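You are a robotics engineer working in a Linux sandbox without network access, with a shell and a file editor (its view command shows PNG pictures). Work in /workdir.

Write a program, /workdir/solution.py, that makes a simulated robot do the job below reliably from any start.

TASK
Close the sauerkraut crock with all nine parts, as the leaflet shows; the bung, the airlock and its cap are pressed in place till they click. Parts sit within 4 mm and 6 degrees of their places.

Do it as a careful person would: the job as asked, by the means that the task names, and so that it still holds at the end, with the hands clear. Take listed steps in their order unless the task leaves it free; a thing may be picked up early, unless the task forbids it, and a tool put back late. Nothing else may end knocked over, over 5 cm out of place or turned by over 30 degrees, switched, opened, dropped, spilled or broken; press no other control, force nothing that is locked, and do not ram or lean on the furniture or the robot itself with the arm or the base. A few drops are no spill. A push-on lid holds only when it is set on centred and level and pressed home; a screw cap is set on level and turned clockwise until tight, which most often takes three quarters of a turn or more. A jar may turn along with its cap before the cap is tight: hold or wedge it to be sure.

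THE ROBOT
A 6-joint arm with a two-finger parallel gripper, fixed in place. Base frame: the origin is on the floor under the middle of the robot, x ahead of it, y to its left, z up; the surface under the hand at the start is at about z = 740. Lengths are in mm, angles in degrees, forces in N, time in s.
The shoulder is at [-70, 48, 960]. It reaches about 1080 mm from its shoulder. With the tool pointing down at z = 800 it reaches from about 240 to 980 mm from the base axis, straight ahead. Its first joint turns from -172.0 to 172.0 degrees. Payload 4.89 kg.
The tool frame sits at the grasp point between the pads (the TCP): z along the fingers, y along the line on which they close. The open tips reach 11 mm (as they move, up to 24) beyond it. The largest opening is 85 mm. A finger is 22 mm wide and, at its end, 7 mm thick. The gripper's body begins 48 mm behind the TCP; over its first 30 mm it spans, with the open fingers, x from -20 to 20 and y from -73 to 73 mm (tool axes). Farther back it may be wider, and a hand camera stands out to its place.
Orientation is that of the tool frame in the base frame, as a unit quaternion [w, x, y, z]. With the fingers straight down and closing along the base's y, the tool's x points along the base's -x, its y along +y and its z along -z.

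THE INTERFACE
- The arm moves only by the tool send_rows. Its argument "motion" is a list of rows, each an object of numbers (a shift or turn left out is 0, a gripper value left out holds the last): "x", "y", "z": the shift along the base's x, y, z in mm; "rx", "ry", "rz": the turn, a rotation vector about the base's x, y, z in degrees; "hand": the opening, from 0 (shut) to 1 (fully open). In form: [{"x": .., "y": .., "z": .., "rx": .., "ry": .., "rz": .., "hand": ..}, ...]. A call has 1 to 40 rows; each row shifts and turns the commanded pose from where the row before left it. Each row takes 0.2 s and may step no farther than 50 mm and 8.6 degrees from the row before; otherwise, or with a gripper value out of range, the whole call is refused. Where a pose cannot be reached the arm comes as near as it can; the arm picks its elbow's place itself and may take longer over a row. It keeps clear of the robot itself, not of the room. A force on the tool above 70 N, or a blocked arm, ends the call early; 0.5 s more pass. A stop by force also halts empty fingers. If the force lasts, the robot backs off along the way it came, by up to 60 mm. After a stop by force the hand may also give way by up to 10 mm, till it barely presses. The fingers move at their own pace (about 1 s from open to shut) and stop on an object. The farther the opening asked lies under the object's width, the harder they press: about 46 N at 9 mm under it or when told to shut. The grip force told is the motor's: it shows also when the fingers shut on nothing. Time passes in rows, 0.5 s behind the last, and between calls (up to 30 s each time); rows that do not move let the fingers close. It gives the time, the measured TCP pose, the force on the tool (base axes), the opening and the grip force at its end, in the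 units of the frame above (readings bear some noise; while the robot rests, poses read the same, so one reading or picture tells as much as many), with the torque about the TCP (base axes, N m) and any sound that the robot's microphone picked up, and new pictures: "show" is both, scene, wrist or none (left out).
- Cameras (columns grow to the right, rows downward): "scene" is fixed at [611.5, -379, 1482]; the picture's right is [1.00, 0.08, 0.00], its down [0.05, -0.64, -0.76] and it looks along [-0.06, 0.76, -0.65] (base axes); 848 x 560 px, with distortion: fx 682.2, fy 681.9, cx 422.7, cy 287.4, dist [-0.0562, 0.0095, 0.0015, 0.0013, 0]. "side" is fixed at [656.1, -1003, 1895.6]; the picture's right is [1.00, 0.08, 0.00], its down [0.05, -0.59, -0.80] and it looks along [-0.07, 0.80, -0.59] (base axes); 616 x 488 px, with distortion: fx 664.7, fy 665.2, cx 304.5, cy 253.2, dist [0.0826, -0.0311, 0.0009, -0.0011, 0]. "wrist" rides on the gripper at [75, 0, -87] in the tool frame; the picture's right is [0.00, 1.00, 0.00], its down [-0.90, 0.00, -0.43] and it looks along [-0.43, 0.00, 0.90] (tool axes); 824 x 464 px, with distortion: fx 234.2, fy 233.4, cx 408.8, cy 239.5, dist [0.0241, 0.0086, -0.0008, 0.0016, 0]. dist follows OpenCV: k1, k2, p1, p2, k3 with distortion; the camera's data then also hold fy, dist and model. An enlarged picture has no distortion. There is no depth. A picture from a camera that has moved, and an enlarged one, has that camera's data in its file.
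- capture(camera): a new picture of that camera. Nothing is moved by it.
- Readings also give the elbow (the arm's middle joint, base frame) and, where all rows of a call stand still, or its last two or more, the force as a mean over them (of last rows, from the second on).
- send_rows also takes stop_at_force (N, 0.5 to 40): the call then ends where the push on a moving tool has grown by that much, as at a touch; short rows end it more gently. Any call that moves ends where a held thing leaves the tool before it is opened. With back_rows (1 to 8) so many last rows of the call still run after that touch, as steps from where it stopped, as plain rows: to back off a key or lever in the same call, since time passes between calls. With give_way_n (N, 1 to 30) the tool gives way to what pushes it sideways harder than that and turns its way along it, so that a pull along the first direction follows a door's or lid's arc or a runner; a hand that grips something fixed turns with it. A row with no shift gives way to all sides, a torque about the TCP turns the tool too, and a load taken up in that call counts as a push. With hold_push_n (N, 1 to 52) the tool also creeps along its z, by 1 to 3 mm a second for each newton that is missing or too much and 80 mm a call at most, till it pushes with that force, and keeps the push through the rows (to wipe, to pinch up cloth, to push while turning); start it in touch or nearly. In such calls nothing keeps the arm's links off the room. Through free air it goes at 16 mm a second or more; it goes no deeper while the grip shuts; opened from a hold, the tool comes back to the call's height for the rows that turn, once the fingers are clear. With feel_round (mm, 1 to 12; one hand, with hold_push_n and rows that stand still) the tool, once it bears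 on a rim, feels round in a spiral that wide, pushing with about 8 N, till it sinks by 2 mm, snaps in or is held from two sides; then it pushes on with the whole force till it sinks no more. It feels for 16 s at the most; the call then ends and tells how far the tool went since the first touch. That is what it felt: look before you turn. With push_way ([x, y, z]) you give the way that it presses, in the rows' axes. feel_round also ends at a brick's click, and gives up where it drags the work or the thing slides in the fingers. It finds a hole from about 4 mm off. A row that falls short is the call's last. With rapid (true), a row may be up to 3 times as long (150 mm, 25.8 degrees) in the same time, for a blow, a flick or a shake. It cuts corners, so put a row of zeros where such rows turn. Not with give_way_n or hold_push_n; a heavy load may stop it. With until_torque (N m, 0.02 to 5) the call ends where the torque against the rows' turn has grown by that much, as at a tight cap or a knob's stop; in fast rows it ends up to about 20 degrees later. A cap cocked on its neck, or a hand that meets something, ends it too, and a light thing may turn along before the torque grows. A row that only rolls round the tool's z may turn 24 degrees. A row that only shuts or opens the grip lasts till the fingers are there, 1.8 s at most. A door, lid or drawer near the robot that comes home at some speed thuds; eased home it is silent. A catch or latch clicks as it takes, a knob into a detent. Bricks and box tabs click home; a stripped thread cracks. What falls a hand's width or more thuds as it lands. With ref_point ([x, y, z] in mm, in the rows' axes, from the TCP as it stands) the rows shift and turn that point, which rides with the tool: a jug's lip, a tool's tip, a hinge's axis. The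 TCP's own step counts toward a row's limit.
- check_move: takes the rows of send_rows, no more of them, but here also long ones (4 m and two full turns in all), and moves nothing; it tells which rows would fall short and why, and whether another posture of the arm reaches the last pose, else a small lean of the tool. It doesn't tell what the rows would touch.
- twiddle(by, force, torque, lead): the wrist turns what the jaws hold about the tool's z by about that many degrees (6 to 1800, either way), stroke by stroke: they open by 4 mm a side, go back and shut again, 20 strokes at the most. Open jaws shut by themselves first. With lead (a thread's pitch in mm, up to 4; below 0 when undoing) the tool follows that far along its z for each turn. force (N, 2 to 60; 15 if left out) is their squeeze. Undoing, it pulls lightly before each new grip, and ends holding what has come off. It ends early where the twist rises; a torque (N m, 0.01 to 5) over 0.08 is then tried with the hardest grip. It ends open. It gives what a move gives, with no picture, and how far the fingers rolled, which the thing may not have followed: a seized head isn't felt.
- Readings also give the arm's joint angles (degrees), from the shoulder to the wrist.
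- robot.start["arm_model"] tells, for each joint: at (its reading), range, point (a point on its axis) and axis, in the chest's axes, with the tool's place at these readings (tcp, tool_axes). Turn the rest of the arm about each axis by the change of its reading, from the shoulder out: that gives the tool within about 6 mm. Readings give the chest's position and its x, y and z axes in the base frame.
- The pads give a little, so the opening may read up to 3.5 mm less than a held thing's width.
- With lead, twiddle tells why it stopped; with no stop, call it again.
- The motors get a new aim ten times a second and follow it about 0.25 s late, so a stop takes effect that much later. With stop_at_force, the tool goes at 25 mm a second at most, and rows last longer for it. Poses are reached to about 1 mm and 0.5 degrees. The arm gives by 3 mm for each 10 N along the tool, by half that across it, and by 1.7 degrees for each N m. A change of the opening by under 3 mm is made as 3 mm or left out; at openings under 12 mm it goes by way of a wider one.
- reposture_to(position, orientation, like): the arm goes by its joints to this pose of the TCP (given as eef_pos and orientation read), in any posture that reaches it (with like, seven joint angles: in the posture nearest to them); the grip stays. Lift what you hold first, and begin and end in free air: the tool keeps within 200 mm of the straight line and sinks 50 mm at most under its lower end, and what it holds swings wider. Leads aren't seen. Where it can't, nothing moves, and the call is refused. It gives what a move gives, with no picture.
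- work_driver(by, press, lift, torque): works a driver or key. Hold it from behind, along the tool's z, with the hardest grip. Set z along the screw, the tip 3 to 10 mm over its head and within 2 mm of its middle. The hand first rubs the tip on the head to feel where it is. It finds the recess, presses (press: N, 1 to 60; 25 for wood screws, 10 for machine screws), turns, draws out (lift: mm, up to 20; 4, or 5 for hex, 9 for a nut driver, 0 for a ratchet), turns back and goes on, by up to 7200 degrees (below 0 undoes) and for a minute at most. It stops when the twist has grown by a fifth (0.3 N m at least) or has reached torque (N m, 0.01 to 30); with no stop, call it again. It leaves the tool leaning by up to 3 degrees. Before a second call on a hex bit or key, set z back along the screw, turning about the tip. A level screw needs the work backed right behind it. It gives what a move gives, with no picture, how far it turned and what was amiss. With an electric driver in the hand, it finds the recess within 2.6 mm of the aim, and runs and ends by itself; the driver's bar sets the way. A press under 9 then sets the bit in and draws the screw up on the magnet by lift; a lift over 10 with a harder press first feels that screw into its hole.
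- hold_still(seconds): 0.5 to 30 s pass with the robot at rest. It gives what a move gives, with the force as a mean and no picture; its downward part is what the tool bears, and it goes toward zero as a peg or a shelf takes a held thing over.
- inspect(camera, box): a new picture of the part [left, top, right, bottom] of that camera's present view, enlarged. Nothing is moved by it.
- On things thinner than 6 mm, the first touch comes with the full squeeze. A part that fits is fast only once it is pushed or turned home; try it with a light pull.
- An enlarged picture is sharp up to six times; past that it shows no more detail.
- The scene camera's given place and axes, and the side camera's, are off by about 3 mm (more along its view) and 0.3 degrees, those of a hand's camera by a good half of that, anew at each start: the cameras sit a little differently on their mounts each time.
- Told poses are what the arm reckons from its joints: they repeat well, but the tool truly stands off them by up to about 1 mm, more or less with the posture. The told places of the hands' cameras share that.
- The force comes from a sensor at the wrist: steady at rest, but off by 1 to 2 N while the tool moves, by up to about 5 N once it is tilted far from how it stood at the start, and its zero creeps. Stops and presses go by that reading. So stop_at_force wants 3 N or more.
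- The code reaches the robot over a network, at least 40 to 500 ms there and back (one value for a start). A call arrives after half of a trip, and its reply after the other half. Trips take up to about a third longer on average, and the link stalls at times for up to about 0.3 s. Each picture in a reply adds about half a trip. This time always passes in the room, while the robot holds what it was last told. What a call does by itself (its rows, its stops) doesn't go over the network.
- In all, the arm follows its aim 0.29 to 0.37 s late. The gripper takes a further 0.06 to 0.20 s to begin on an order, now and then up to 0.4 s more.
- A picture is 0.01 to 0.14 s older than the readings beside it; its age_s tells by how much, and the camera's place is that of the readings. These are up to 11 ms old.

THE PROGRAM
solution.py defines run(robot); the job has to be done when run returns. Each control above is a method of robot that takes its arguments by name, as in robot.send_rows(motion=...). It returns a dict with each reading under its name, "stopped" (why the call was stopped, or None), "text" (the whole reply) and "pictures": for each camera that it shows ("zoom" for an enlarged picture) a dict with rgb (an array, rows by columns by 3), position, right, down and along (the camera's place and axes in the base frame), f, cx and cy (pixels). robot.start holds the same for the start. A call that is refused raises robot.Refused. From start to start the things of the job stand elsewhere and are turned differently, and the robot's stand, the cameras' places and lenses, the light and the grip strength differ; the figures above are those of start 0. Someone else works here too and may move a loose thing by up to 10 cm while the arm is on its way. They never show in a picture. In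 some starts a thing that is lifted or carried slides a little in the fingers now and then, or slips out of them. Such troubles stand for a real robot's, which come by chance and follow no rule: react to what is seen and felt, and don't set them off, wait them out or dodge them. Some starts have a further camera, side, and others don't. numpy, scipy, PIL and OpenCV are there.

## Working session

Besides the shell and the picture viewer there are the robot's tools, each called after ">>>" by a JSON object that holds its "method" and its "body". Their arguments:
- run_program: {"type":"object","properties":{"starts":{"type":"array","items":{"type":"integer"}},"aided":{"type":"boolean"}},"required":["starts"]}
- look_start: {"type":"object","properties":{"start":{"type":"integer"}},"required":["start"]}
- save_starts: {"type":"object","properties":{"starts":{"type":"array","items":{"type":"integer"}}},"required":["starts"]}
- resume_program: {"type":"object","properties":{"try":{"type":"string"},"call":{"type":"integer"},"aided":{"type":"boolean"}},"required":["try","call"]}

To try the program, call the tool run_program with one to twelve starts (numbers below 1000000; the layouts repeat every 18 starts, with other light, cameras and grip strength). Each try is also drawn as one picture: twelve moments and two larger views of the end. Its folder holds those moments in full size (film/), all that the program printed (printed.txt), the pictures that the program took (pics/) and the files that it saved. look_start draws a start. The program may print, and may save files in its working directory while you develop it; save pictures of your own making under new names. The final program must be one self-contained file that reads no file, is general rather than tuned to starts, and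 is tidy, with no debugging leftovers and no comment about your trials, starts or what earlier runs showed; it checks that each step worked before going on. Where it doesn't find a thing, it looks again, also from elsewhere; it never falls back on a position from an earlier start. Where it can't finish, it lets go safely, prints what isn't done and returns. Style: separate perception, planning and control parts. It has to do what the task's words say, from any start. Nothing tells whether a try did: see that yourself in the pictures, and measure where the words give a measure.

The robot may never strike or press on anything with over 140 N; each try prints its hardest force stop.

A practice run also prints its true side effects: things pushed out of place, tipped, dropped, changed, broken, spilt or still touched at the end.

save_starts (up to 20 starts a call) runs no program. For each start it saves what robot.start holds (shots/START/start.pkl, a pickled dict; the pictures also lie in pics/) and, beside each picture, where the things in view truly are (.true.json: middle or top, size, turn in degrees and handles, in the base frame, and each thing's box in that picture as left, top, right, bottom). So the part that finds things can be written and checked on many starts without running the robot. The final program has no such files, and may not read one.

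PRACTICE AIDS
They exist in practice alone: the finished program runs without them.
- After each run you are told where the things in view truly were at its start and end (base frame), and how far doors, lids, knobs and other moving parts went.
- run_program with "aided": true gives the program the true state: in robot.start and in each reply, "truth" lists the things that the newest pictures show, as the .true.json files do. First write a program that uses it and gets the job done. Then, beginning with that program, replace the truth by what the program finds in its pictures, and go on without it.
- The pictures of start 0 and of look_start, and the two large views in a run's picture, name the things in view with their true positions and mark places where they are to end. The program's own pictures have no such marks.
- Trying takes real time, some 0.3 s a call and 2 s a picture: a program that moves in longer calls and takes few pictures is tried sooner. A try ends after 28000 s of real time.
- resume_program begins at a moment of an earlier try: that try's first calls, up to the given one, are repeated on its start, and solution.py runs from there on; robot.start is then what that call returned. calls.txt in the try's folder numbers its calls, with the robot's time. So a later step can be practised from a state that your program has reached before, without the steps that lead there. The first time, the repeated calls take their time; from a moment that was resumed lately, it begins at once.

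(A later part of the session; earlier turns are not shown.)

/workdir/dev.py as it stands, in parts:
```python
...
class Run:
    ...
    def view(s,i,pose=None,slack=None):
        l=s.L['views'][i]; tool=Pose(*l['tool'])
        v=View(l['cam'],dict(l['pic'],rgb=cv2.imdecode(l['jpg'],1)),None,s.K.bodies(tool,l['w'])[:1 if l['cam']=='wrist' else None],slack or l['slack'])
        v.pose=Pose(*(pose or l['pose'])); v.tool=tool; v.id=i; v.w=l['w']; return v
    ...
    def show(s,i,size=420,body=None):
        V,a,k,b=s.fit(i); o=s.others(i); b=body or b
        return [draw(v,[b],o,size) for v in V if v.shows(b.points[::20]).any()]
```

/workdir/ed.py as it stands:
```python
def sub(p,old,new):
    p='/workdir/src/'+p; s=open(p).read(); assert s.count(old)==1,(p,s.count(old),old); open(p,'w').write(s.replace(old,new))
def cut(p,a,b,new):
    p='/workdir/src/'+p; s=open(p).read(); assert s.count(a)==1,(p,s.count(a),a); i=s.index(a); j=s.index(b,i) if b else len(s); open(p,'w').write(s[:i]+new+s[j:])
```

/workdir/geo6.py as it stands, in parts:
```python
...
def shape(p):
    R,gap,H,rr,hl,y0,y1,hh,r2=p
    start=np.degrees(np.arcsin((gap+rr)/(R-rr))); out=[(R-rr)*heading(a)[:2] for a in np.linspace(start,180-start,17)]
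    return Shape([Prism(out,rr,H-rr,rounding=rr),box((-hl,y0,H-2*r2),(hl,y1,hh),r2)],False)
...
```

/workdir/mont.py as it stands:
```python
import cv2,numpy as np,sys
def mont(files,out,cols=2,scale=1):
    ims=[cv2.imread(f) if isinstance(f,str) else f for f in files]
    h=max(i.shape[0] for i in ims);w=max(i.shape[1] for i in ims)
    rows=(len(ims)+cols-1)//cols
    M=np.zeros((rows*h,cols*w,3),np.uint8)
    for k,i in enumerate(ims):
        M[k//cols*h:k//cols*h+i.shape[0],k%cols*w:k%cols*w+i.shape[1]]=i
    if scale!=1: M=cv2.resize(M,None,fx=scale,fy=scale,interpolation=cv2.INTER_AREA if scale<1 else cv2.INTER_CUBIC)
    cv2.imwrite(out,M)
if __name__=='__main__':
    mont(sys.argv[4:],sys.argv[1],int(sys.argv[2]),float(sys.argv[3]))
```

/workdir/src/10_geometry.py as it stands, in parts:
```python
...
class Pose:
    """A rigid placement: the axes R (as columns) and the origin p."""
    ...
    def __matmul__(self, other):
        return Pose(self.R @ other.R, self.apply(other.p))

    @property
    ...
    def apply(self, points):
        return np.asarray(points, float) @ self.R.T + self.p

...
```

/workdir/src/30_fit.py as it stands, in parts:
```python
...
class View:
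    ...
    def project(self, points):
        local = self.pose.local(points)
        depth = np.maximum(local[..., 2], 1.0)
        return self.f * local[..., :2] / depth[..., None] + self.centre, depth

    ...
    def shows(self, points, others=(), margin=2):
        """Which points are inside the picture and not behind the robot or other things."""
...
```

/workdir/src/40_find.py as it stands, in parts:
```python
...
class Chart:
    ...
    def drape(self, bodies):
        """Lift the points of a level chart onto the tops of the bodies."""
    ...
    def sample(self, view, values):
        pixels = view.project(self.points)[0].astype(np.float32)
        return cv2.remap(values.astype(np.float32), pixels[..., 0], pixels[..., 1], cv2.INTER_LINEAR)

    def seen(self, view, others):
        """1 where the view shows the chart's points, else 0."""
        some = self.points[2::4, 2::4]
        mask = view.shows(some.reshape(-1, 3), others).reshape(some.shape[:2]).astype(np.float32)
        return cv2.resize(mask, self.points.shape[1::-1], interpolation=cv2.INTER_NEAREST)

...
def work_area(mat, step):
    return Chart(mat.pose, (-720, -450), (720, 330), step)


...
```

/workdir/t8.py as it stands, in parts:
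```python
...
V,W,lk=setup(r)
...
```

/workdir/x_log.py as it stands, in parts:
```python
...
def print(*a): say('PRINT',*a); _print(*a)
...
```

>>> {"method": "run_program", "body": {"starts": [27,28,29,30,31,32,33,34,35]}}

```text
start 27: the program ran to its end; ended at 631 s after 396 calls; force stops 0; side effects: none; picture: runs/016_start27/film.png
truly, at the start (base frame, mm): sauerkraut crock middle [639.0, 424.0, 804.0], turned -139.0 degrees; press plate middle [550.0, 734.0, 770.0], turned -45.0 degrees; half-moon weight middle [441.0, 540.0, 768.0], turned -125.0 degrees; half-moon weight middle [472.0, 861.0, 769.0], turned -45.0 degrees; crock seal middle [378.0, 746.0, 757.0], turned -45.0 degrees; crock lid middle [815.0, 539.0, 770.0], turned -45.0 degrees; airlock float middle [832.0, 133.0, 757.0], turned 147.0 degrees; rubber bung middle [706.0, 237.0, 752.0], turned 97.0 degrees; airlock middle [867.0, 183.0, 770.0], turned -118.0 degrees; airlock cap middle [780.0, 195.0, 754.0], turned 162.0 degrees
truly, at the end (base frame, mm): sauerkraut crock middle [639.0, 424.0, 804.0], turned -139.0 degrees; press plate middle [639.0, 423.0, 825.0], turned -57.0 degrees; half-moon weight middle [663.0, 398.0, 830.0], turned -138.0 degrees; half-moon weight middle [615.0, 450.0, 830.0], turned 42.0 degrees; crock seal middle [638.0, 423.0, 857.0], turned -153.0 degrees; crock lid middle [639.0, 423.0, 874.0], turned -151.0 degrees; airlock float middle [832.0, 133.0, 757.0], turned 147.0 degrees; rubber bung middle [639.0, 423.0, 893.0], turned 104.0 degrees; airlock middle [639.0, 423.0, 919.0], turned -162.0 degrees; airlock cap middle [780.0, 195.0, 754.0], turned 163.0 degrees
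weight 1: it isn't where it was; looking again
seal: the fingers didn't close on it as they should
seal: it isn't where it was; looking again
airlock: the crock isn't where it was
crock: it isn't where it was; looking again
airlock: it isn't where it was
airlock: the crock isn't where it was
crock: it isn't where it was; looking again
airlock: it isn't in sight
airlock: the crock isn't where it was
crock: it isn't where it was; looking again
airlock: it isn't in sight
airlock: the crock isn't where it was
crock: it isn't where it was; looking again
airlock: it isn't in sight
Stopping: gave up on the airlock.
Not done: airlock, float, cap.

start 28: the program ran to its end; ended at 690 s after 382 calls; force stops 0; side effects: none; picture: runs/016_start28/film.png
truly, at the start (base frame, mm): sauerkraut crock middle [573.0, 499.0, 804.0], turned 65.0 degrees; press plate middle [515.0, 769.0, 770.0], turned -45.0 degrees; half-moon weight middle [419.0, 653.0, 769.0], turned -45.0 degrees; half-moon weight middle [437.0, 897.0, 769.0], turned -45.0 degrees; crock seal middle [343.0, 781.0, 757.0], turned -45.0 degrees; crock lid middle [896.0, 516.0, 768.0], turned -82.0 degrees; airlock float middle [728.0, 222.0, 757.0], turned -114.0 degrees; rubber bung middle [819.0, 242.0, 764.0], turned -145.0 degrees; airlock middle [640.0, 316.0, 758.0], turned -147.0 degrees; airlock cap middle [785.0, 300.0, 758.0], turned 61.0 degrees
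truly, at the end (base frame, mm): sauerkraut crock middle [573.0, 499.0, 804.0], turned 65.0 degrees; press plate middle [573.0, 499.0, 825.0], turned -3.0 degrees; half-moon weight middle [605.0, 485.0, 830.0], turned -114.0 degrees; half-moon weight middle [540.0, 514.0, 830.0], turned 66.0 degrees; crock seal middle [573.0, 500.0, 857.0], turned -58.0 degrees; crock lid middle [572.0, 499.0, 874.0], turned -89.0 degrees; airlock float middle [728.0, 222.0, 757.0], turned -114.0 degrees; rubber bung middle [572.0, 499.0, 893.0], turned -147.0 degrees; airlock middle [572.0, 499.0, 919.0], turned -20.0 degrees; airlock cap middle [785.0, 300.0, 758.0], turned 61.0 degrees
plate: stopped in row 8: the held thing left the tool; the commanded pose is now the measured one
weight 1: stopped in row 4: the held thing left the tool; the commanded pose is now the measured one
airlock: the crock isn't where it was
crock: it isn't where it was; looking again
airlock: it isn't where it was
airlock: the crock isn't where it was
crock: it isn't where it was; looking again
airlock: it isn't in sight
airlock: the crock isn't where it was
crock: it isn't where it was; looking again
airlock: it isn't in sight
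airlock: the crock isn't where it was
crock: it isn't where it was; looking again
airlock: it isn't in sight
Stopping: gave up on the airlock.
Not done: airlock, float, cap.

start 29: the program ran to its end; ended at 697 s after 355 calls; force stops 0; side effects: none; picture: runs/016_start29/film.png
truly, at the start (base frame, mm): sauerkraut crock middle [410.0, 388.0, 804.0], turned -52.0 degrees; press plate middle [373.0, 699.0, 770.0], turned -45.0 degrees; half-moon weight middle [234.0, 511.0, 765.0], turned 76.0 degrees; half-moon weight middle [295.0, 826.0, 769.0], turned -45.0 degrees; crock seal middle [155.0, 665.0, 757.0], turned -33.0 degrees; crock lid middle [729.0, 475.0, 768.0], turned 110.0 degrees; airlock float middle [502.0, 214.0, 757.0], turned -174.0 degrees; rubber bung middle [588.0, 332.0, 764.0], turned -83.0 degrees; airlock middle [707.0, 231.0, 772.0], turned 131.0 degrees; airlock cap middle [680.0, 127.0, 758.0], turned 128.0 degrees
truly, at the end (base frame, mm): sauerkraut crock middle [410.0, 388.0, 804.0], turned -52.0 degrees; press plate middle [410.0, 388.0, 825.0], turned -1.0 degrees; half-moon weight middle [382.0, 366.0, 830.0], turned 127.0 degrees; half-moon weight middle [438.0, 409.0, 830.0], turned -51.0 degrees; crock seal middle [410.0, 387.0, 857.0], turned -8.0 degrees; crock lid middle [410.0, 388.0, 874.0], turned 142.0 degrees; airlock float middle [502.0, 214.0, 757.0], turned -174.0 degrees; rubber bung middle [410.0, 388.0, 893.0], turned -62.0 degrees; airlock middle [410.0, 388.0, 920.0], turned 15.0 degrees; airlock cap middle [680.0, 127.0, 758.0], turned 128.0 degrees
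plate: the fingers didn't close on it as they should
plate: it isn't where it was; looking again
airlock: the crock isn't where it was
airlock: the crock isn't where it was
crock: it isn't where it was; looking again
airlock: it isn't where it was
airlock: the crock isn't where it was
crock: it isn't where it was; looking again
airlock: it isn't in sight
airlock: the crock isn't where it was
crock: it isn't where it was; looking again
airlock: it isn't in sight
airlock: the crock isn't where it was
Stopping: gave up on the airlock.
Not done: airlock, float, cap.

start 30: the program ran to its end; ended at 683 s after 378 calls; force stops 1, the hardest at 70 N; side effects: none; picture: runs/016_start30/film.png
truly, at the start (base frame, mm): sauerkraut crock middle [585.0, 293.0, 801.0], turned 116.0 degrees; press plate middle [550.0, 663.0, 770.0], turned -45.0 degrees; half-moon weight middle [463.0, 425.0, 765.0], turned -153.0 degrees; half-moon weight middle [472.0, 791.0, 769.0], turned -45.0 degrees; crock seal middle [301.0, 613.0, 757.0], turned 142.0 degrees; crock lid middle [853.0, 393.0, 770.0], turned -133.0 degrees; airlock float middle [903.0, 95.0, 750.0], turned -134.0 degrees; rubber bung middle [742.0, 122.0, 752.0], turned -132.0 degrees; airlock middle [868.0, 196.0, 770.0], turned -34.0 degrees; airlock cap middle [812.0, 94.0, 754.0], turned -78.0 degrees
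truly, at the end (base frame, mm): sauerkraut crock middle [585.0, 292.0, 801.0], turned 116.0 degrees; press plate middle [582.0, 290.0, 821.0], turned -36.0 degrees; half-moon weight middle [550.0, 273.0, 822.0], turned 116.0 degrees; half-moon weight middle [613.0, 304.0, 830.0], turned -63.0 degrees; crock seal middle [581.0, 288.0, 854.0], turned 145.0 degrees; crock lid middle [578.0, 286.0, 870.0], turned -109.0 degrees; airlock float middle [903.0, 95.0, 750.0], turned -134.0 degrees; rubber bung middle [577.0, 284.0, 889.0], turned -103.0 degrees; airlock middle [574.0, 281.0, 916.0], turned 11.0 degrees; airlock cap middle [812.0, 94.0, 754.0], turned -77.0 degrees
airlock: the crock isn't where it was
crock: it isn't where it was; looking again
airlock: it isn't where it was
airlock: it isn't where it was; looking again
airlock: it isn't where it was
airlock: it isn't where it was; looking again
airlock: it isn't where it was
airlock: it isn't where it was; looking again
airlock: it isn't where it was
airlock: it isn't where it was; looking again
airlock: it isn't where it was
airlock: it isn't where it was; looking again
airlock: it isn't where it was
airlock: it isn't where it was; looking again
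airlock: it isn't where it was
Stopping: gave up on the airlock.
Not done: airlock, float, cap.

start 31: the program ran to its end; ended at 1104 s after 482 calls; force stops 0; side effects: none; picture: runs/016_start31/film.png
truly, at the start (base frame, mm): sauerkraut crock middle [523.0, 453.0, 804.0], turned -45.0 degrees; press plate middle [444.0, 628.0, 770.0], turned -45.0 degrees; half-moon weight middle [439.0, 271.0, 757.0], turned 23.0 degrees; half-moon weight middle [366.0, 755.0, 769.0], turned -45.0 degrees; crock seal middle [272.0, 640.0, 757.0], turned -45.0 degrees; crock lid middle [826.0, 367.0, 768.0], turned 81.0 degrees; airlock float middle [680.0, 204.0, 769.0], turned 131.0 degrees; rubber bung middle [763.0, 76.0, 764.0], turned -137.0 degrees; airlock middle [647.0, 65.0, 758.0], turned 107.0 degrees; airlock cap middle [573.0, 196.0, 756.0], turned 101.0 degrees; green work board middle [544.0, 431.0, 754.0], turned -45.0 degrees
truly, at the end (base frame, mm): sauerkraut crock middle [523.0, 453.0, 804.0], turned -45.0 degrees; press plate middle [523.0, 454.0, 825.0], turned -49.0 degrees; half-moon weight middle [498.0, 427.0, 830.0], turned 136.0 degrees; half-moon weight middle [548.0, 478.0, 830.0], turned -44.0 degrees; crock seal middle [524.0, 452.0, 857.0], turned -95.0 degrees; crock lid middle [524.0, 453.0, 874.0], turned 67.0 degrees; airlock float middle [305.0, 587.0, 769.0], turned -13.0 degrees; rubber bung middle [524.0, 453.0, 893.0], turned 138.0 degrees; airlock middle [524.0, 453.0, 919.0], turned -174.0 degrees; airlock cap middle [573.0, 196.0, 755.0], turned 101.0 degrees; green work board middle [545.0, 431.0, 754.0], turned -45.0 degrees
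bung: stopped in row 5: the held thing left the tool; the commanded pose is now the measured one
float: the crock isn't where it was
float: the crock isn't where it was
float: the crock isn't where it was
crock: it isn't where it was; looking again
float: it isn't where it was
float: it can't be put home as it is held
float: no grip suits both its place and its seat
float: no grip suits both its place and its seat
float: no grip suits both its place and its seat
Stopping: gave up on the float.
Not done: float, cap.

start 32: the program ran to its end; ended at 418 s after 272 calls; force stops 0; side effects: none; picture: runs/016_start32/film.png
truly, at the start (base frame, mm): sauerkraut crock middle [599.0, 402.0, 804.0], turned -144.0 degrees; press plate middle [550.0, 734.0, 770.0], turned -45.0 degrees; half-moon weight middle [480.0, 583.0, 769.0], turned -175.0 degrees; half-moon weight middle [472.0, 861.0, 769.0], turned -45.0 degrees; crock seal middle [378.0, 746.0, 757.0], turned -45.0 degrees; crock lid middle [907.0, 477.0, 770.0], turned -105.0 degrees; airlock float middle [936.0, 201.0, 757.0], turned -152.0 degrees; rubber bung middle [801.0, 274.0, 764.0], turned 104.0 degrees; airlock middle [762.0, 157.0, 758.0], turned -92.0 degrees; airlock cap middle [833.0, 335.0, 758.0], turned 106.0 degrees
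truly, at the end (base frame, mm): sauerkraut crock middle [599.0, 402.0, 804.0], turned -144.0 degrees; press plate middle [599.0, 402.0, 825.0], turned -62.0 degrees; half-moon weight middle [620.0, 374.0, 830.0], turned -144.0 degrees; half-moon weight middle [579.0, 432.0, 830.0], turned 35.0 degrees; crock seal middle [598.0, 403.0, 857.0], turned -112.0 degrees; crock lid middle [907.0, 477.0, 770.0], turned -105.0 degrees; airlock float middle [936.0, 201.0, 757.0], turned -152.0 degrees; rubber bung middle [801.0, 274.0, 764.0], turned 104.0 degrees; airlock middle [762.0, 157.0, 758.0], turned -92.0 degrees; airlock cap middle [833.0, 335.0, 758.0], turned 106.0 degrees
lid: it isn't in sight
lid: it isn't in sight
lid: it isn't in sight
lid: it isn't in sight
lid: it isn't in sight
lid: it isn't in sight
lid: it isn't in sight
lid: it isn't in sight
Stopping: gave up on the lid.
Not done: lid, bung, airlock, float, cap.

start 33: the program ran to its end; ended at 648 s after 306 calls; force stops 0; side effects: none; picture: runs/016_start33/film.png
truly, at the start (base frame, mm): sauerkraut crock middle [559.0, 629.0, 804.0], turned -45.0 degrees; press plate middle [479.0, 805.0, 770.0], turned -45.0 degrees; half-moon weight middle [382.0, 565.0, 764.0], turned -167.0 degrees; half-moon weight middle [402.0, 932.0, 769.0], turned -45.0 degrees; crock seal middle [308.0, 817.0, 757.0], turned -45.0 degrees; crock lid middle [820.0, 532.0, 770.0], turned 23.0 degrees; airlock float middle [648.0, 303.0, 751.0], turned -52.0 degrees; rubber bung middle [669.0, 414.0, 764.0], turned -112.0 degrees; airlock middle [831.0, 308.0, 786.0], turned -45.0 degrees; airlock cap middle [735.0, 245.0, 755.0], turned 58.0 degrees
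truly, at the end (base frame, mm): sauerkraut crock middle [559.0, 629.0, 804.0], turned -45.0 degrees; press plate middle [559.0, 630.0, 825.0], turned -37.0 degrees; half-moon weight middle [533.0, 605.0, 830.0], turned 135.0 degrees; half-moon weight middle [584.0, 655.0, 830.0], turned -45.0 degrees; crock seal middle [559.0, 629.0, 857.0], turned -70.0 degrees; crock lid middle [559.0, 629.0, 874.0], turned 131.0 degrees; airlock float middle [648.0, 303.0, 751.0], turned -52.0 degrees; rubber bung middle [559.0, 629.0, 893.0], turned -144.0 degrees; airlock middle [831.0, 308.0, 786.0], turned -45.0 degrees; airlock cap middle [735.0, 245.0, 755.0], turned 58.0 degrees
airlock: it isn't where it was; looking again
airlock: it isn't where it was
airlock: it isn't where it was; looking again
airlock: it isn't where it was
airlock: it isn't where it was; looking again
airlock: it isn't where it was
airlock: it isn't where it was; looking again
airlock: it isn't where it was
airlock: it isn't where it was; looking again
airlock: it isn't where it was
airlock: it isn't where it was; looking again
airlock: it isn't where it was
airlock: it isn't where it was; looking again
airlock: it isn't where it was
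airlock: it isn't where it was; looking again
airlock: it has been moved
Stopping: gave up on the airlock.
Not done: airlock, float, cap.

start 34: the program ran to its end; ended at 727 s after 413 calls; force stops 1, the hardest at 70 N; side effects: none; picture: runs/016_start34/film.png
truly, at the start (base frame, mm): sauerkraut crock middle [483.0, 499.0, 804.0], turned -132.0 degrees; press plate middle [409.0, 663.0, 770.0], turned -45.0 degrees; half-moon weight middle [297.0, 430.0, 763.0], turned 78.0 degrees; half-moon weight middle [331.0, 791.0, 769.0], turned -45.0 degrees; crock seal middle [192.0, 614.0, 757.0], turned 91.0 degrees; crock lid middle [778.0, 417.0, 768.0], turned -108.0 degrees; airlock float middle [721.0, 128.0, 769.0], turned -147.0 degrees; rubber bung middle [514.0, 217.0, 752.0], turned 57.0 degrees; airlock middle [582.0, 70.0, 758.0], turned 77.0 degrees; airlock cap middle [681.0, 85.0, 755.0], turned 44.0 degrees
truly, at the end (base frame, mm): sauerkraut crock middle [483.0, 499.0, 804.0], turned -132.0 degrees; press plate middle [483.0, 499.0, 825.0], turned -34.0 degrees; half-moon weight middle [456.0, 522.0, 830.0], turned 48.0 degrees; half-moon weight middle [509.0, 476.0, 830.0], turned -132.0 degrees; crock seal middle [484.0, 498.0, 857.0], turned 78.0 degrees; crock lid middle [483.0, 498.0, 874.0], turned -46.0 degrees; airlock float middle [483.0, 499.0, 929.0], turned -130.0 degrees; rubber bung middle [483.0, 498.0, 893.0], turned 131.0 degrees; airlock middle [483.0, 498.0, 919.0], turned -116.0 degrees; airlock cap middle [680.0, 85.0, 754.0], turned 44.0 degrees
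seal: it isn't where it was; looking again
seal: it isn't where it was
seal: it isn't where it was; looking again
float: the crock isn't where it was
float: the crock isn't where it was
crock: it isn't where it was; looking again
float: the crock isn't where it was
crock: it isn't where it was; looking again
float: no place to look from
float: it isn't where it was; looking again
float: it isn't where it was
float: it isn't where it was; looking again
float: it isn't where it was
float: it isn't where it was; looking again
float: it isn't where it was
float: it isn't where it was; looking again
float: it isn't where it was
Stopping: gave up on the float.
Not done: float, cap.

start 35: the program ran to its end; ended at 569 s after 323 calls; force stops 0; side effects: none; picture: runs/016_start35/film.png
truly, at the start (base frame, mm): sauerkraut crock middle [488.0, 559.0, 804.0], turned -45.0 degrees; press plate middle [409.0, 734.0, 770.0], turned -45.0 degrees; half-moon weight middle [308.0, 466.0, 763.0], turned -140.0 degrees; half-moon weight middle [331.0, 861.0, 769.0], turned -45.0 degrees; crock seal middle [237.0, 746.0, 757.0], turned -45.0 degrees; crock lid middle [767.0, 455.0, 770.0], turned -70.0 degrees; airlock float middle [815.0, 219.0, 751.0], turned 43.0 degrees; rubber bung middle [712.0, 129.0, 752.0], turned 128.0 degrees; airlock middle [566.0, 180.0, 758.0], turned 108.0 degrees; airlock cap middle [500.0, 175.0, 746.0], turned 154.0 degrees
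truly, at the end (base frame, mm): sauerkraut crock middle [488.0, 559.0, 804.0], turned -45.0 degrees; press plate middle [488.0, 559.0, 825.0], turned -62.0 degrees; half-moon weight middle [513.0, 584.0, 830.0], turned -45.0 degrees; half-moon weight middle [463.0, 533.0, 830.0], turned 135.0 degrees; crock seal middle [488.0, 558.0, 857.0], turned -64.0 degrees; crock lid middle [488.0, 559.0, 874.0], turned -82.0 degrees; airlock float middle [815.0, 219.0, 751.0], turned 43.0 degrees; rubber bung middle [488.0, 559.0, 893.0], turned 132.0 degrees; airlock middle [488.0, 559.0, 919.0], turned -63.0 degrees; airlock cap middle [500.0, 175.0, 746.0], turned 154.0 degrees
seal: the fingers didn't close on it as they should
seal: it isn't where it was; looking again
float: it has been moved
float: it has been moved
float: it has been moved
float: it has been moved
float: it has been moved
float: it has been moved
float: it has been moved
float: it has been moved
Stopping: gave up on the float.
Not done: float, cap.
```

```bash
cd /workdir && grep -h "end cpu" runs/016*/log.txt | tr '\n' ' '; echo; for s in 27 28 29; do echo == $s; awk '/^install airlock/{p=1} p' runs/016_start$s/log.txt | grep -E "fit[0-9]|TROUBLE|heard|=>" | cut -c1-170 | head -13; done; echo == 31;  awk '/^install float/{p=1} p' runs/016_start31/log.txt | grep -E "fit[0-9]|TROUBLE|heard|=>" | cut -c1-170 | head -8
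```

```text
end cpu 72.36 MB 396 end cpu 98.49 MB 453 end cpu 91.81 MB 438 end cpu 150.61 MB 437 end cpu 127.05 MB 406 end cpu 54.74 MB 422 end cpu 130.03 MB 447 end cpu 115.37 MB 406 end cpu 96.88 MB 455 
== 27
  fit83 recognise airlock v [79, 80] 0.67 [0.67, 0.66] mid [866.5 177.1 769.1] tilt 91.4 yaw 69.2 
  fit84 fit_body airlock v [79, 80, 81] 0.65 [0.55, 0.7, 0.69] mid [865.5 178.4 769.3] tilt 91.6 yaw 69.9 moved [-1.   1.3  0.2] 0.2deg
  fit85 fit_body other v [82, 83] 0.66 [0.62, 0.7] mid [639.4 424.2 829.7] tilt 0.4 yaw 42.2 moved [0.9 0.8 1. ] 0.4deg
  fit86 fit_body bung v [82, 83] 0.74 [0.65, 0.84] mid [639.9 423.8 894.1] tilt 0.1 yaw -90.7 moved [0.1 0.1 0.1] 0.2deg
  fit87 fit_body airlock v [82, 83] 0.68 [0.59, 0.77] mid [638.1 421.7 965.6] tilt 0.5 yaw 16.2 moved [-0.1 -0.3  0.4] 0.6deg
  fit88 fit_body other v [84, 85] 0.69 [0.68, 0.7] mid [640.2 424.  829.5] tilt 0.4 yaw 42.2 moved [ 0.8 -0.2 -0.1] 0.0deg
  fit89 fit_body bung v [84, 85] 0.72 [0.65, 0.8] mid [640.9 423.7 893.8] tilt 0.4 yaw -90.8 moved [0.2 0.1 0. ] 0.5deg
  fit90 fit_body airlock v [84, 85] 0.68 [0.63, 0.73] mid [639.9 423.8 966.7] tilt 0.4 yaw 16.1 moved [ 0.3 -0.2  0.1] 0.1deg
  fit91 fit_body other v [86, 87] 0.60 [0.59, 0.61] mid [641.6 424.3 828.7] tilt 0.3 yaw 42.9 moved [ 1.4  0.3 -0.6] 0.4deg
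  fit92 fit_body bung v [86, 87] 0.48 [0.51, 0.45] mid [644.  425.8 891.8] tilt 1.0 yaw -91.3 moved [ 1.8  1.4 -0.6] 0.8deg
  fit93 fit_body airlock v [86, 87] 0.68 [0.59, 0.78] mid [642.1 423.7 920. ] tilt 0.8 yaw 16.1 moved [ 2.3  0.  -1.8] 1.4deg
  fit94 fit_body airlock v [86, 87] 0.67 [0.58, 0.75] mid [642.2 423.6 920. ] tilt 0.5 yaw 16.1 moved [ 0.1 -0.1 -0. ] 1.4deg
   => airlock True [3.5 0.2 1.4]
== 28
  fit86 recognise airlock v [79, 80] 0.60 [0.65, 0.55] mid [641.5 315.4 756.5] tilt 90.4 yaw 33.6 
  fit87 fit_body airlock v [79, 80, 81] 0.63 [0.61, 0.54, 0.73] mid [640.3 315.9 757.2] tilt 90.6 yaw 33.9 moved [-1.2  0.5  0.7] 0.2deg
  fit88 fit_body other v [82, 83] 0.66 [0.71, 0.62] mid [571.6 499.8 828.2] tilt 0.6 yaw 66.0 moved [-1.   1.1  0.1] 0.5deg
  fit89 fit_body bung v [82, 83] 0.71 [0.71, 0.72] mid [570.8 499.8 892.6] tilt 0.5 yaw -35.2 moved [-0.1  0.1 -0. ] 0.3deg
  fit90 fit_body airlock v [82, 83] 0.53 [0.61, 0.45] mid [569.9 497.8 965.2] tilt 0.9 yaw 165.8 moved [-1.3  0.3 -0. ] 1.3deg
  fit91 fit_body other v [84, 85] 0.55 [0.67, 0.43] mid [572.4 499.8 827.3] tilt 0.9 yaw 65.9 moved [ 0.7  0.1 -1.3] 0.3deg
  fit92 fit_body bung v [84, 85] 0.56 [0.57, 0.55] mid [571.6 499.9 892.6] tilt 1.9 yaw -33.9 moved [0.4 0.2 0.3] 1.2deg
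  fit93 fit_body airlock v [84, 85] 0.69 [0.76, 0.61] mid [570.6 499.9 919.4] tilt 0.2 yaw 165.8 moved [-1.3  0.7 -1.4] 0.6deg
  fit94 fit_body airlock v [84, 85] 0.57 [0.62, 0.53] mid [570.8 499.8 919.6] tilt 1.2 yaw 165.7 moved [ 0.2 -0.1  0.2] 0.7deg
   => airlock True [0.6 2.7 2. ]
   #285 t546.1 rows 3 [-0.  -0.  -2.8]   -> [569.6 499.2 976.4] F [-1.2 -2.  17.6] w 24.00 1.20  {'heard': 'snap'}
  fit95 fit_body other v [86, 87] 0.30 [0.25, 0.36] mid [569.7 502.4 828.3] tilt 0.9 yaw 65.0 moved [-2.5  2.4 -1.2] 0.7deg
TROUBLE in see_at_seat the crock isn't where it was
== 29
  fit87 recognise airlock v [78, 79] 0.50 [0.6, 0.41] mid [708.6 234.9 770.2] tilt 92.7 yaw 40.5 
  fit88 fit_body airlock v [78, 79, 80] 0.55 [0.54, 0.49, 0.64] mid [709.  233.8 771.1] tilt 93.5 yaw 40.7 moved [ 0.4 -1.1  1. ] 0.8deg
  fit89 fit_body other v [81, 82] 0.51 [0.51, 0.52] mid [412.3 386.3 829.4] tilt 1.2 yaw 129.1 moved [ 0.6 -1.4 -0.7] 1.5deg
  fit90 fit_body bung v [81, 82] 0.36 [0.45, 0.27] mid [411.5 388.9 894.5] tilt 2.0 yaw 160.6 moved [0.5 0.5 0.3] 1.3deg
  fit91 fit_body airlock v [81, 82] 0.62 [0.59, 0.66] mid [410.4 388.5 965.9] tilt 0.5 yaw 179.6 moved [ 0.5  1.1 -0.1] 0.2deg
  fit92 fit_body other v [83, 84] 0.19 [0.21, 0.17] mid [407.5 383.1 832.7] tilt 2.1 yaw 128.7 moved [-4.7 -3.2  2.1] 1.4deg
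TROUBLE in see_at_seat the crock isn't where it was
  fit93 recognise crock v [85, 86] 0.38 [0.55, 0.2] mid [414.6 383.5 818.3] tilt 1.0 yaw 13.5 
  fit94 fit_body other v [85, 86, 87] 0.08 [0.09, 0.09, 0.05] mid [413.6 383.9 845. ] tilt 2.9 yaw -167.6 moved [-0.7  0.1 -1.1] 2.3deg
TROUBLE in study_crock the crock isn't where it was
  fit95 recognise crock v [88, 89] 0.22 [0.21, 0.23] mid [410.3 394.2 814.6] tilt 8.6 yaw -0.0 
TROUBLE in study it isn't where it was
  fit96 find crock v [90, 91] 0.39 [0.42, 0.37] mid [411.7 387.5 819.4] tilt 0.7 yaw 127.7 
== 31
  fit94 recognise float v [81, 82] 0.71 [0.74, 0.67] mid [680.1 204.2 768.9] tilt 0.3 yaw -0.0 
  fit95 fit_body float v [81, 82, 83] 0.71 [0.73, 0.69, 0.7] mid [679.8 204.2 769.1] tilt 0.5 yaw -0.0 moved [-0.4 -0.   0.2] 0.1deg
  fit96 fit_body other v [84, 85] 0.36 [0.36, 0.35] mid [522.4 450.9 847. ] tilt 1.3 yaw 137.5 moved [-2.7 -1.2  0.1] 0.6deg
TROUBLE in see_at_seat the crock isn't where it was
  fit97 recognise crock v [86, 87] 0.47 [0.49, 0.46] mid [525.5 451.9 803.2] tilt 0.1 yaw 135.9 
  fit98 fit_body other v [86, 87, 88] 0.19 [0.23, 0.14, 0.22] mid [526.1 452.3 839.6] tilt 2.2 yaw 140.8 moved [0.6 0.3 3.4] 2.7deg
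TROUBLE in study_crock the crock isn't where it was
  fit99 recognise crock v [89, 90] 0.49 [0.54, 0.44] mid [524.2 453.6 804.1] tilt 0.8 yaw 135.6 
```

```bash
cd /workdir && python3 - <<'EOF'
from ed import *
sub('10_geometry.py','''        return Pose(self.R @ other.R, self.apply(other.p))
''','''        R = self.R @ other.R
        return Pose(R @ (1.5 * np.eye(3) - 0.5 * R.T @ R), self.apply(other.p))     # keeps the axes square
''')
EOF
for s in 32; do grep -E "^spot|fit[0-9]" runs/016_start$s/log.txt | cut -c1-150 | head -36; done; echo == 33; grep -E "find (airlock|holder)" runs/016_start33/log.txt | head -3| cut -c1-150;  awk '/^install airlock/{p=1} p' runs/016_start33/log.txt | grep -E "fit[0-9]|TROUBLE" | cut -c1-170 | head -5; echo == 34;  awk '/^install seal/{p=1} p' runs/016_start34/log.txt | grep -E "fit[0-9]|TROUBLE" | cut -c1-170 | head -11; echo == 35; awk '/^install float/{p=1} p' runs/016_start35/log.txt | grep -E "fit[0-9]|TROUBLE|grip" | cut -c1-170 | head -8
```

```text
  fit0 fit_body mat v [0] 0.78 [0.78] mid [649.4 546.4 746. ] tilt 0.0 yaw -44.9 moved [ 4.1 -0.9  0. ] 0.9deg
  fit1 fit_body other v [1] 0.57 [0.57] mid [ 810.3  241.5 1123.2] tilt 179.8 yaw -135.3 moved [ 1.2  1.7 -0.8] 0.0deg
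  fit2 fit_body mat v 8 0.71 [0.79, 0.56, 0.62, 0.46, 0.67] mid [649.9 537.1 746. ] tilt 0.0 yaw -45.0 moved [ 0.5 -9.3  0. ] 0.1deg
spot crock [call 18, cpu 2]
  fit3 find crock v 8 0.86 [0.82, 0.86, 0.88, 0.85, 0.93] mid [598.7 402.  804.1] tilt 0.6 yaw 35.6 
spot lid [call 18, cpu 3]
spot plate [call 18, cpu 3]
  fit4 find plate v 8 0.75 [0.73, 0.77] mid [549.5 733.6 770.7] tilt 0.4 yaw -0.0 
spot seal [call 18, cpu 3]
  fit5 find seal v 8 0.84 [0.83, 0.86, 0.83, 0.84] mid [378.  745.6 759.3] tilt 1.6 yaw 0.0 
spot cap [call 18, cpu 4]
  fit6 find cap v 8 0.84 [0.84, 0.83] mid [832.6 335.2 757.5] tilt 0.2 yaw -0.0 
spot bung [call 18, cpu 5]
  fit7 find bung v 8 0.85 [0.85, 0.93, 0.83] mid [800.5 273.5 764. ] tilt 0.3 yaw 0.0 
  fit8 fit_body other v [4, 7, 10, 13] 0.77 [0.74, 0.75, 0.82, 0.76] mid [575.8 547.5 805.7] tilt 0.1 yaw 0.1 moved [-3.6  8.7  1.5] 0.2deg
spot crock [call 18, cpu 14]
  fit9 find crock v 12 0.84 [0.81, 0.73, 0.86, 0.88, 0.86] mid [598.4 402.3 803.9] tilt 0.5 yaw 36.3 
spot lid [call 18, cpu 16]
spot plate [call 18, cpu 17]
  fit10 find plate v 12 0.71 [0.72, 0.72, 0.73, 0.77, 0.57] mid [549.8 733.6 770.7] tilt 0.3 yaw -0.0 
spot seal [call 18, cpu 17]
  fit11 find seal v 12 0.83 [0.82, 0.82, 0.82, 0.85, 0.83] mid [378.1 745.6 758.8] tilt 0.6 yaw -0.0 
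spot weight 1 [call 18, cpu 18]
  fit12 find weight v 12 0.79 [0.83, 0.78, 0.84, 0.64, 0.84] mid [479.2 582.7 766.3] tilt 1.2 yaw -175.6 
spot weight 2 [call 18, cpu 21]
  fit13 find weight v 12 0.81 [0.84, 0.84, 0.74, 0.79] mid [473.6 862.5 765.1] tilt 0.8 yaw -45.3 
spot cap [call 18, cpu 23]
  fit14 find cap v 12 0.83 [0.84, 0.84, 0.82, 0.82] mid [832.7 335.1 757.2] tilt 0.5 yaw 0.0 
spot bung [call 18, cpu 24]
  fit15 find bung v 12 0.81 [0.85, 0.93, 0.83, 0.76, 0.75] mid [800.5 273.5 763.7] tilt 0.6 yaw 0.0 
spot airlock [call 18, cpu 26]
  fit16 find airlock v 12 0.76 [0.82, 0.71, 0.71, 0.79] mid [762.2 155.7 756. ] tilt 90.5 yaw -2.3 
spot holder [call 18, cpu 29]
  fit17 find holder v 12 0.79 [0.81, 0.78] mid [902.3 236.8 756.9] tilt 1.2 yaw -0.0 
spot float [call 18, cpu 29]
  fit18 find float v 12 0.80 [0.78, 0.82] mid [936.1 200.5 755.6] tilt 1.4 yaw 0.0 
== 33
  fit18 find airlock v 12 0.56 [0.92, 0.4, 0.35] mid [252.2 959.1 767.9] tilt 115.1 yaw 1.3 
  fit19 find holder v 12 0.42 [0.42] mid [981.1 224.9 750. ] tilt 10.4 yaw -0.3 
  fit79 find airlock v [69, 70] 0.36 [0.29, 0.43] mid [ 261.7 1043.7  755.8] tilt 92.5 yaw 56.6 
  fit78 recognise airlock v [67, 68] 0.27 [0.03, 0.51] mid [251.8 961.7 761.5] tilt 115.9 yaw -0.0 
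TROUBLE in study it isn't where it was
  fit79 find airlock v [69, 70] 0.36 [0.29, 0.43] mid [ 261.7 1043.7  755.8] tilt 92.5 yaw 56.6 
  fit80 recognise airlock v [71, 72] 0.12 [0.02, 0.21] mid [ 241.3 1058.5  751.1] tilt 84.2 yaw 48.8 
TROUBLE in study it isn't where it was
== 34
  fit51 recognise seal v [44, 45] 0.55 [0.55, 0.54] mid [191.6 613.9 757.7] tilt 0.5 yaw -0.0 
TROUBLE in study it isn't where it was
  fit52 find seal v [46, 47] 0.81 [0.76, 0.86] mid [191.2 613.6 757.5] tilt 0.2 yaw -0.0 
  fit53 recognise seal v [48, 49] 0.55 [0.54, 0.56] mid [191.5 613.4 757.7] tilt 0.2 yaw 0.0 
TROUBLE in study it isn't where it was
  fit54 recognise seal v [50, 51] 0.55 [0.53, 0.57] mid [191.5 613.5 757.8] tilt 0.2 yaw 0.0 
TROUBLE in study it isn't where it was
  fit55 find seal v [52, 53] 0.82 [0.77, 0.87] mid [191.5 612.9 757.4] tilt 0.3 yaw -0.0 
  fit56 recognise seal v [54, 55] 0.59 [0.54, 0.64] mid [191.8 613.2 757.7] tilt 0.2 yaw 0.0 
  fit57 fit_body seal v [54, 55, 56] 0.57 [0.54, 0.64, 0.54] mid [191.9 613.4 757.7] tilt 0.1 yaw 0.0 moved [ 0.1  0.2 -0. ] 0.2deg
  fit58 fit_body other v [57, 58] 0.64 [0.64, 0.64] mid [481.8 498.5 803.1] tilt 0.2 yaw 48.0 moved [-0.2 -0.3 -0.3] 0.4deg
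== 35
  fit95 recognise float v [83, 84] 0.52 [0.56, 0.48] mid [814.7 219.1 750.9] tilt 90.2 yaw 42.9 
   grip pitch 55 w 21 p [19.3  0.  37.1] lean 35 open 39
  fit96 fit_body float v [83, 84, 85] 0.36 [0.56, 0.48, 0.05] mid [814.8 219.2 750.8] tilt 90.4 yaw 43.1 moved [ 0.1  0.1 -0.1] 0.2deg
TROUBLE in confirm it has been moved
  fit97 recognise float v [86, 87] 0.42 [0.34, 0.5] mid [814.7 219.6 750.3] tilt 90.3 yaw 43.5 
   grip pitch 55 w 21 p [19.3  0.  37.1] lean 35 open 39
  fit98 fit_body float v [86, 87, 88] 0.30 [0.35, 0.39, 0.15] mid [814.9 218.8 750.3] tilt 93.6 yaw 47.5 moved [ 0.2 -0.9 -0. ] 3.3deg
TROUBLE in confirm it has been moved
```

```bash
cd /workdir && export OMP_NUM_THREADS=1; python3 - <<'EOF'
from dev import *
ims=[]
def crop(v,p,h=120,size=330):
    c,d=v.project(np.array(p,float)); s=int(2*h*v.f/d); return cv2.resize(cv2.getRectSubPix(v.rgb[:,:,::-1].copy(),(s,s),tuple(map(float,c))),(size,size))
def hs(v,p):
    c=v.project(np.array(p,float))[0].astype(int); return np.array([x[c[1],c[0]] for x in v.hsv])
r=Run('016_start32')
for i in range(2,14):
    v=r.view(i)
    if v.shows(np.array([[907,477,770.]]),margin=20)[0]: print('lid',i,v.camera,hs(v,(947,477,769)),hs(v,(870,477,769))); ims.append(crop(v,(907,477,770)))
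ims=ims[:4]
r=Run('016_start33'); n=0
for i in range(2,14):
    v=r.view(i)
    if v.shows(np.array([[831,308,786.]]),margin=20)[0] and n<4: n+=1; print('al',i,v.camera,hs(v,(831,308,800))); ims.append(crop(v,(831,308,786),70))
r=Run('016_start34'); ims+=r.show(51,330); v=r.view(44); print(hs(v,(192+69,614,763)),hs(r.view(45),(192+69,614,763)))
r=Run('016_start35'); ims+=r.show(96,330)+r.show(98,330)
mont(ims,'v/a.png',4)
EOF
```

```text
lid 3 wrist [22.04  0.66  0.58] [21.65  0.65  0.59]
lid 6 wrist [21.52  0.65  0.55] [21.1   0.62  0.57]
lid 13 scene [17.75  0.47  0.6 ] [19.81  0.68  0.61]
al 3 wrist [180.     0.06   0.85]
al 10 scene [108.     0.09   0.43]
al 13 scene [120.     0.08   0.42]
[21.56  0.7   0.94] [30.    0.53  0.06]
```

View /workdir/v/a.png

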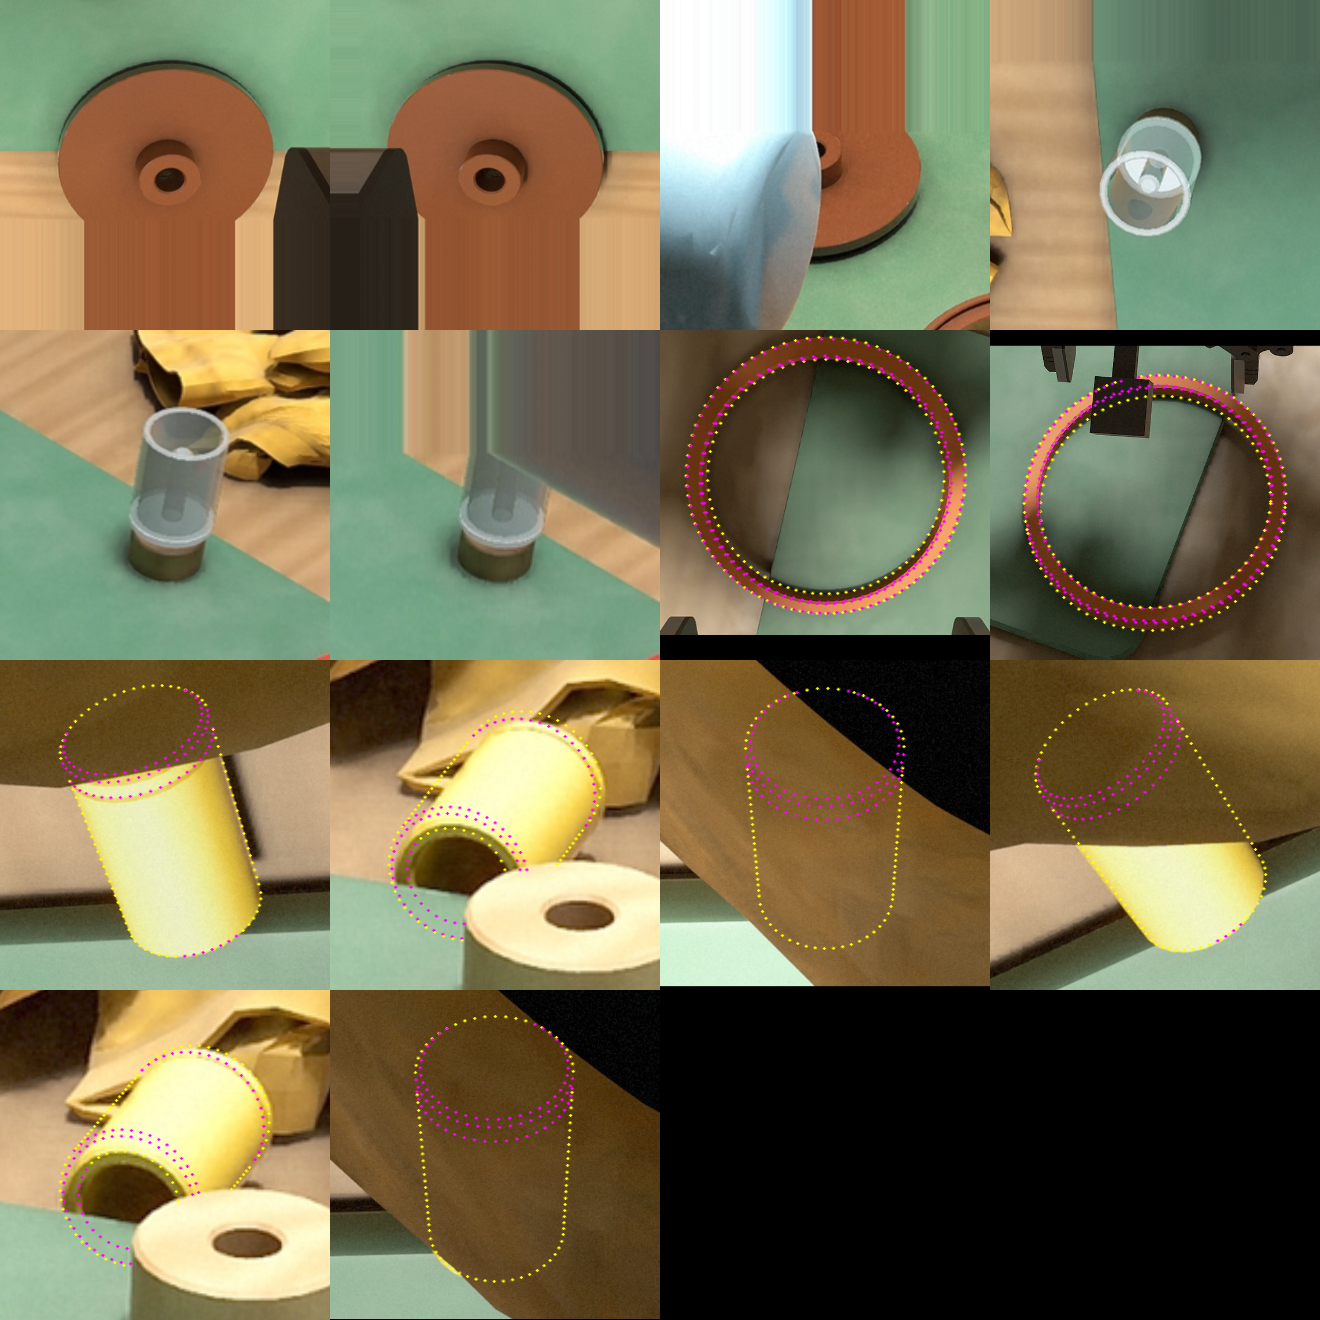

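```bash
cd /workdir && export OMP_NUM_THREADS=1; (python3 t8.py 016_start32 lid > /tmp/o1.txt 2>&1) & python3 t8.py 016_start33 airlock > /tmp/o2.txt 2>&1; wait; cut -c1-170 /tmp/o1.txt /tmp/o2.txt; cat > /tmp/a.py <<'EOF'
import sys; sys.path.insert(0,'/workdir'); sys.argv=['',sys.argv[1],'lid']
from t8 import *
ch=work_area(W.fixed['mat'],2).drape([W.fixed['mat']]); out=[]
for cam in ('wrist','scene'):
    acc=0; n=0
    for v in V:
        if v.camera==cam:
            s=ch.seen(v,[W.fixed['leaflet']] if 'leaflet' in W.fixed else [])[...,None]; acc=acc+np.dstack([ch.sample(v,v.rgb[:,:,c]) for c in (2,1,0)])*s; n=n+s
    im=(acc/np.maximum(n,1)).astype(np.uint8)
    if 'cloth' in W.fixed:
        t=W.fixed['cloth'].shape.solids[0].tops>-6; t=cv2.resize(t.astype(np.uint8),im.shape[1::-1],interpolation=0); im[(t-cv2.erode(t,np.ones((3,3))))>0]=(255,0,255)
    out.append(im[::-1])
cv2.imwrite(f'/tmp/{sys.argv[1]}.png',np.hstack(out))
EOF
python3 /tmp/a.py 016_start32; python3 /tmp/a.py 016_start33; python3 -c "
import cv2,numpy as np
cv2.imwrite('/workdir/v/a.png',np.vstack([cv2.imread(f'/tmp/016_start{s}.png') for s in (32,33)]))"
```

```text
true lid [907.0, 477.0, 770.0] mat-local [224.23 139.4   30.  ]
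leaflet [ 15. 150.   0.]
[906.56 475.47 768.  ] -> [906.87 477.27 770.39] tilt 1 sc 0.68 [0.78, 0.77, 0.68, 0.49] low 751 col 0.70 ovl 0.18
true airlock [831.0, 308.0, 786.0] mat-local [390.42 -36.66  46.  ]
leaflet [-180.  150.    0.]
[494.12 901.67 760.  ] -> [498.67 920.66 761.28] tilt 91 sc 0.69 [0.63, 0.64, 0.68, 0.79] low 742 col 0.96 ovl 0.74
[568.59 831.9  760.  ] -> [593.24 845.26 770.27] tilt 126 sc 0.82 [0.75, 0.8, 0.93] low 736 col 0.99 ovl 0.81
[611.18 781.12 760.  ] -> [617.22 797.2  766.79] tilt 83 sc 0.36 [0.38, 0.3, 0.45] low 747 col 0.65 ovl 0.45
[831.17 308.76 772.  ] -> [839.06 305.5  760.68] tilt 22 sc 0.37 [0.39, 0.33, 0.38] low 728 col 0.29 ovl 0.00
[681.36 724.07 760.  ] -> [678.35 738.45 755.26] tilt 109 sc 0.49 [0.76, 0.25, 0.75, 0.79] low 727 col 0.76 ovl 0.54
[464.61 842.18 772.  ] -> [469.31 828.37 768.37] tilt 75 sc 0.28 [0.33, 0.32, 0.11, 0.34] low 748 col 0.85 ovl 0.10
[254.29 941.22 760.  ] -> [253.45 960.   766.11] tilt 115 sc 0.53 [0.92, 0.4, 0.27] low 735 col 0.86 ovl 0.00
[507.23 782.92 772.  ] -> [504.01 773.79 761.1 ] tilt 91 sc 0.21 [0.22, 0.24, 0.12, 0.19, 0.3] low 743 col 0.97 ovl 0.10
[350.93 566.05 760.  ] -> [357.98 569.96 751.71] tilt 101 sc 0.33 [0.26, 0.12, 0.51, 0.35, 0.31, 0.38] low 728 col 0.28 ovl 0.54
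[430.82 795.4  772.  ] -> [457.29 802.3  749.85] tilt 109 sc 0.34 [0.23, 0.24, 0.39, 0.52] low 722 col 0.66 ovl 0.16
```

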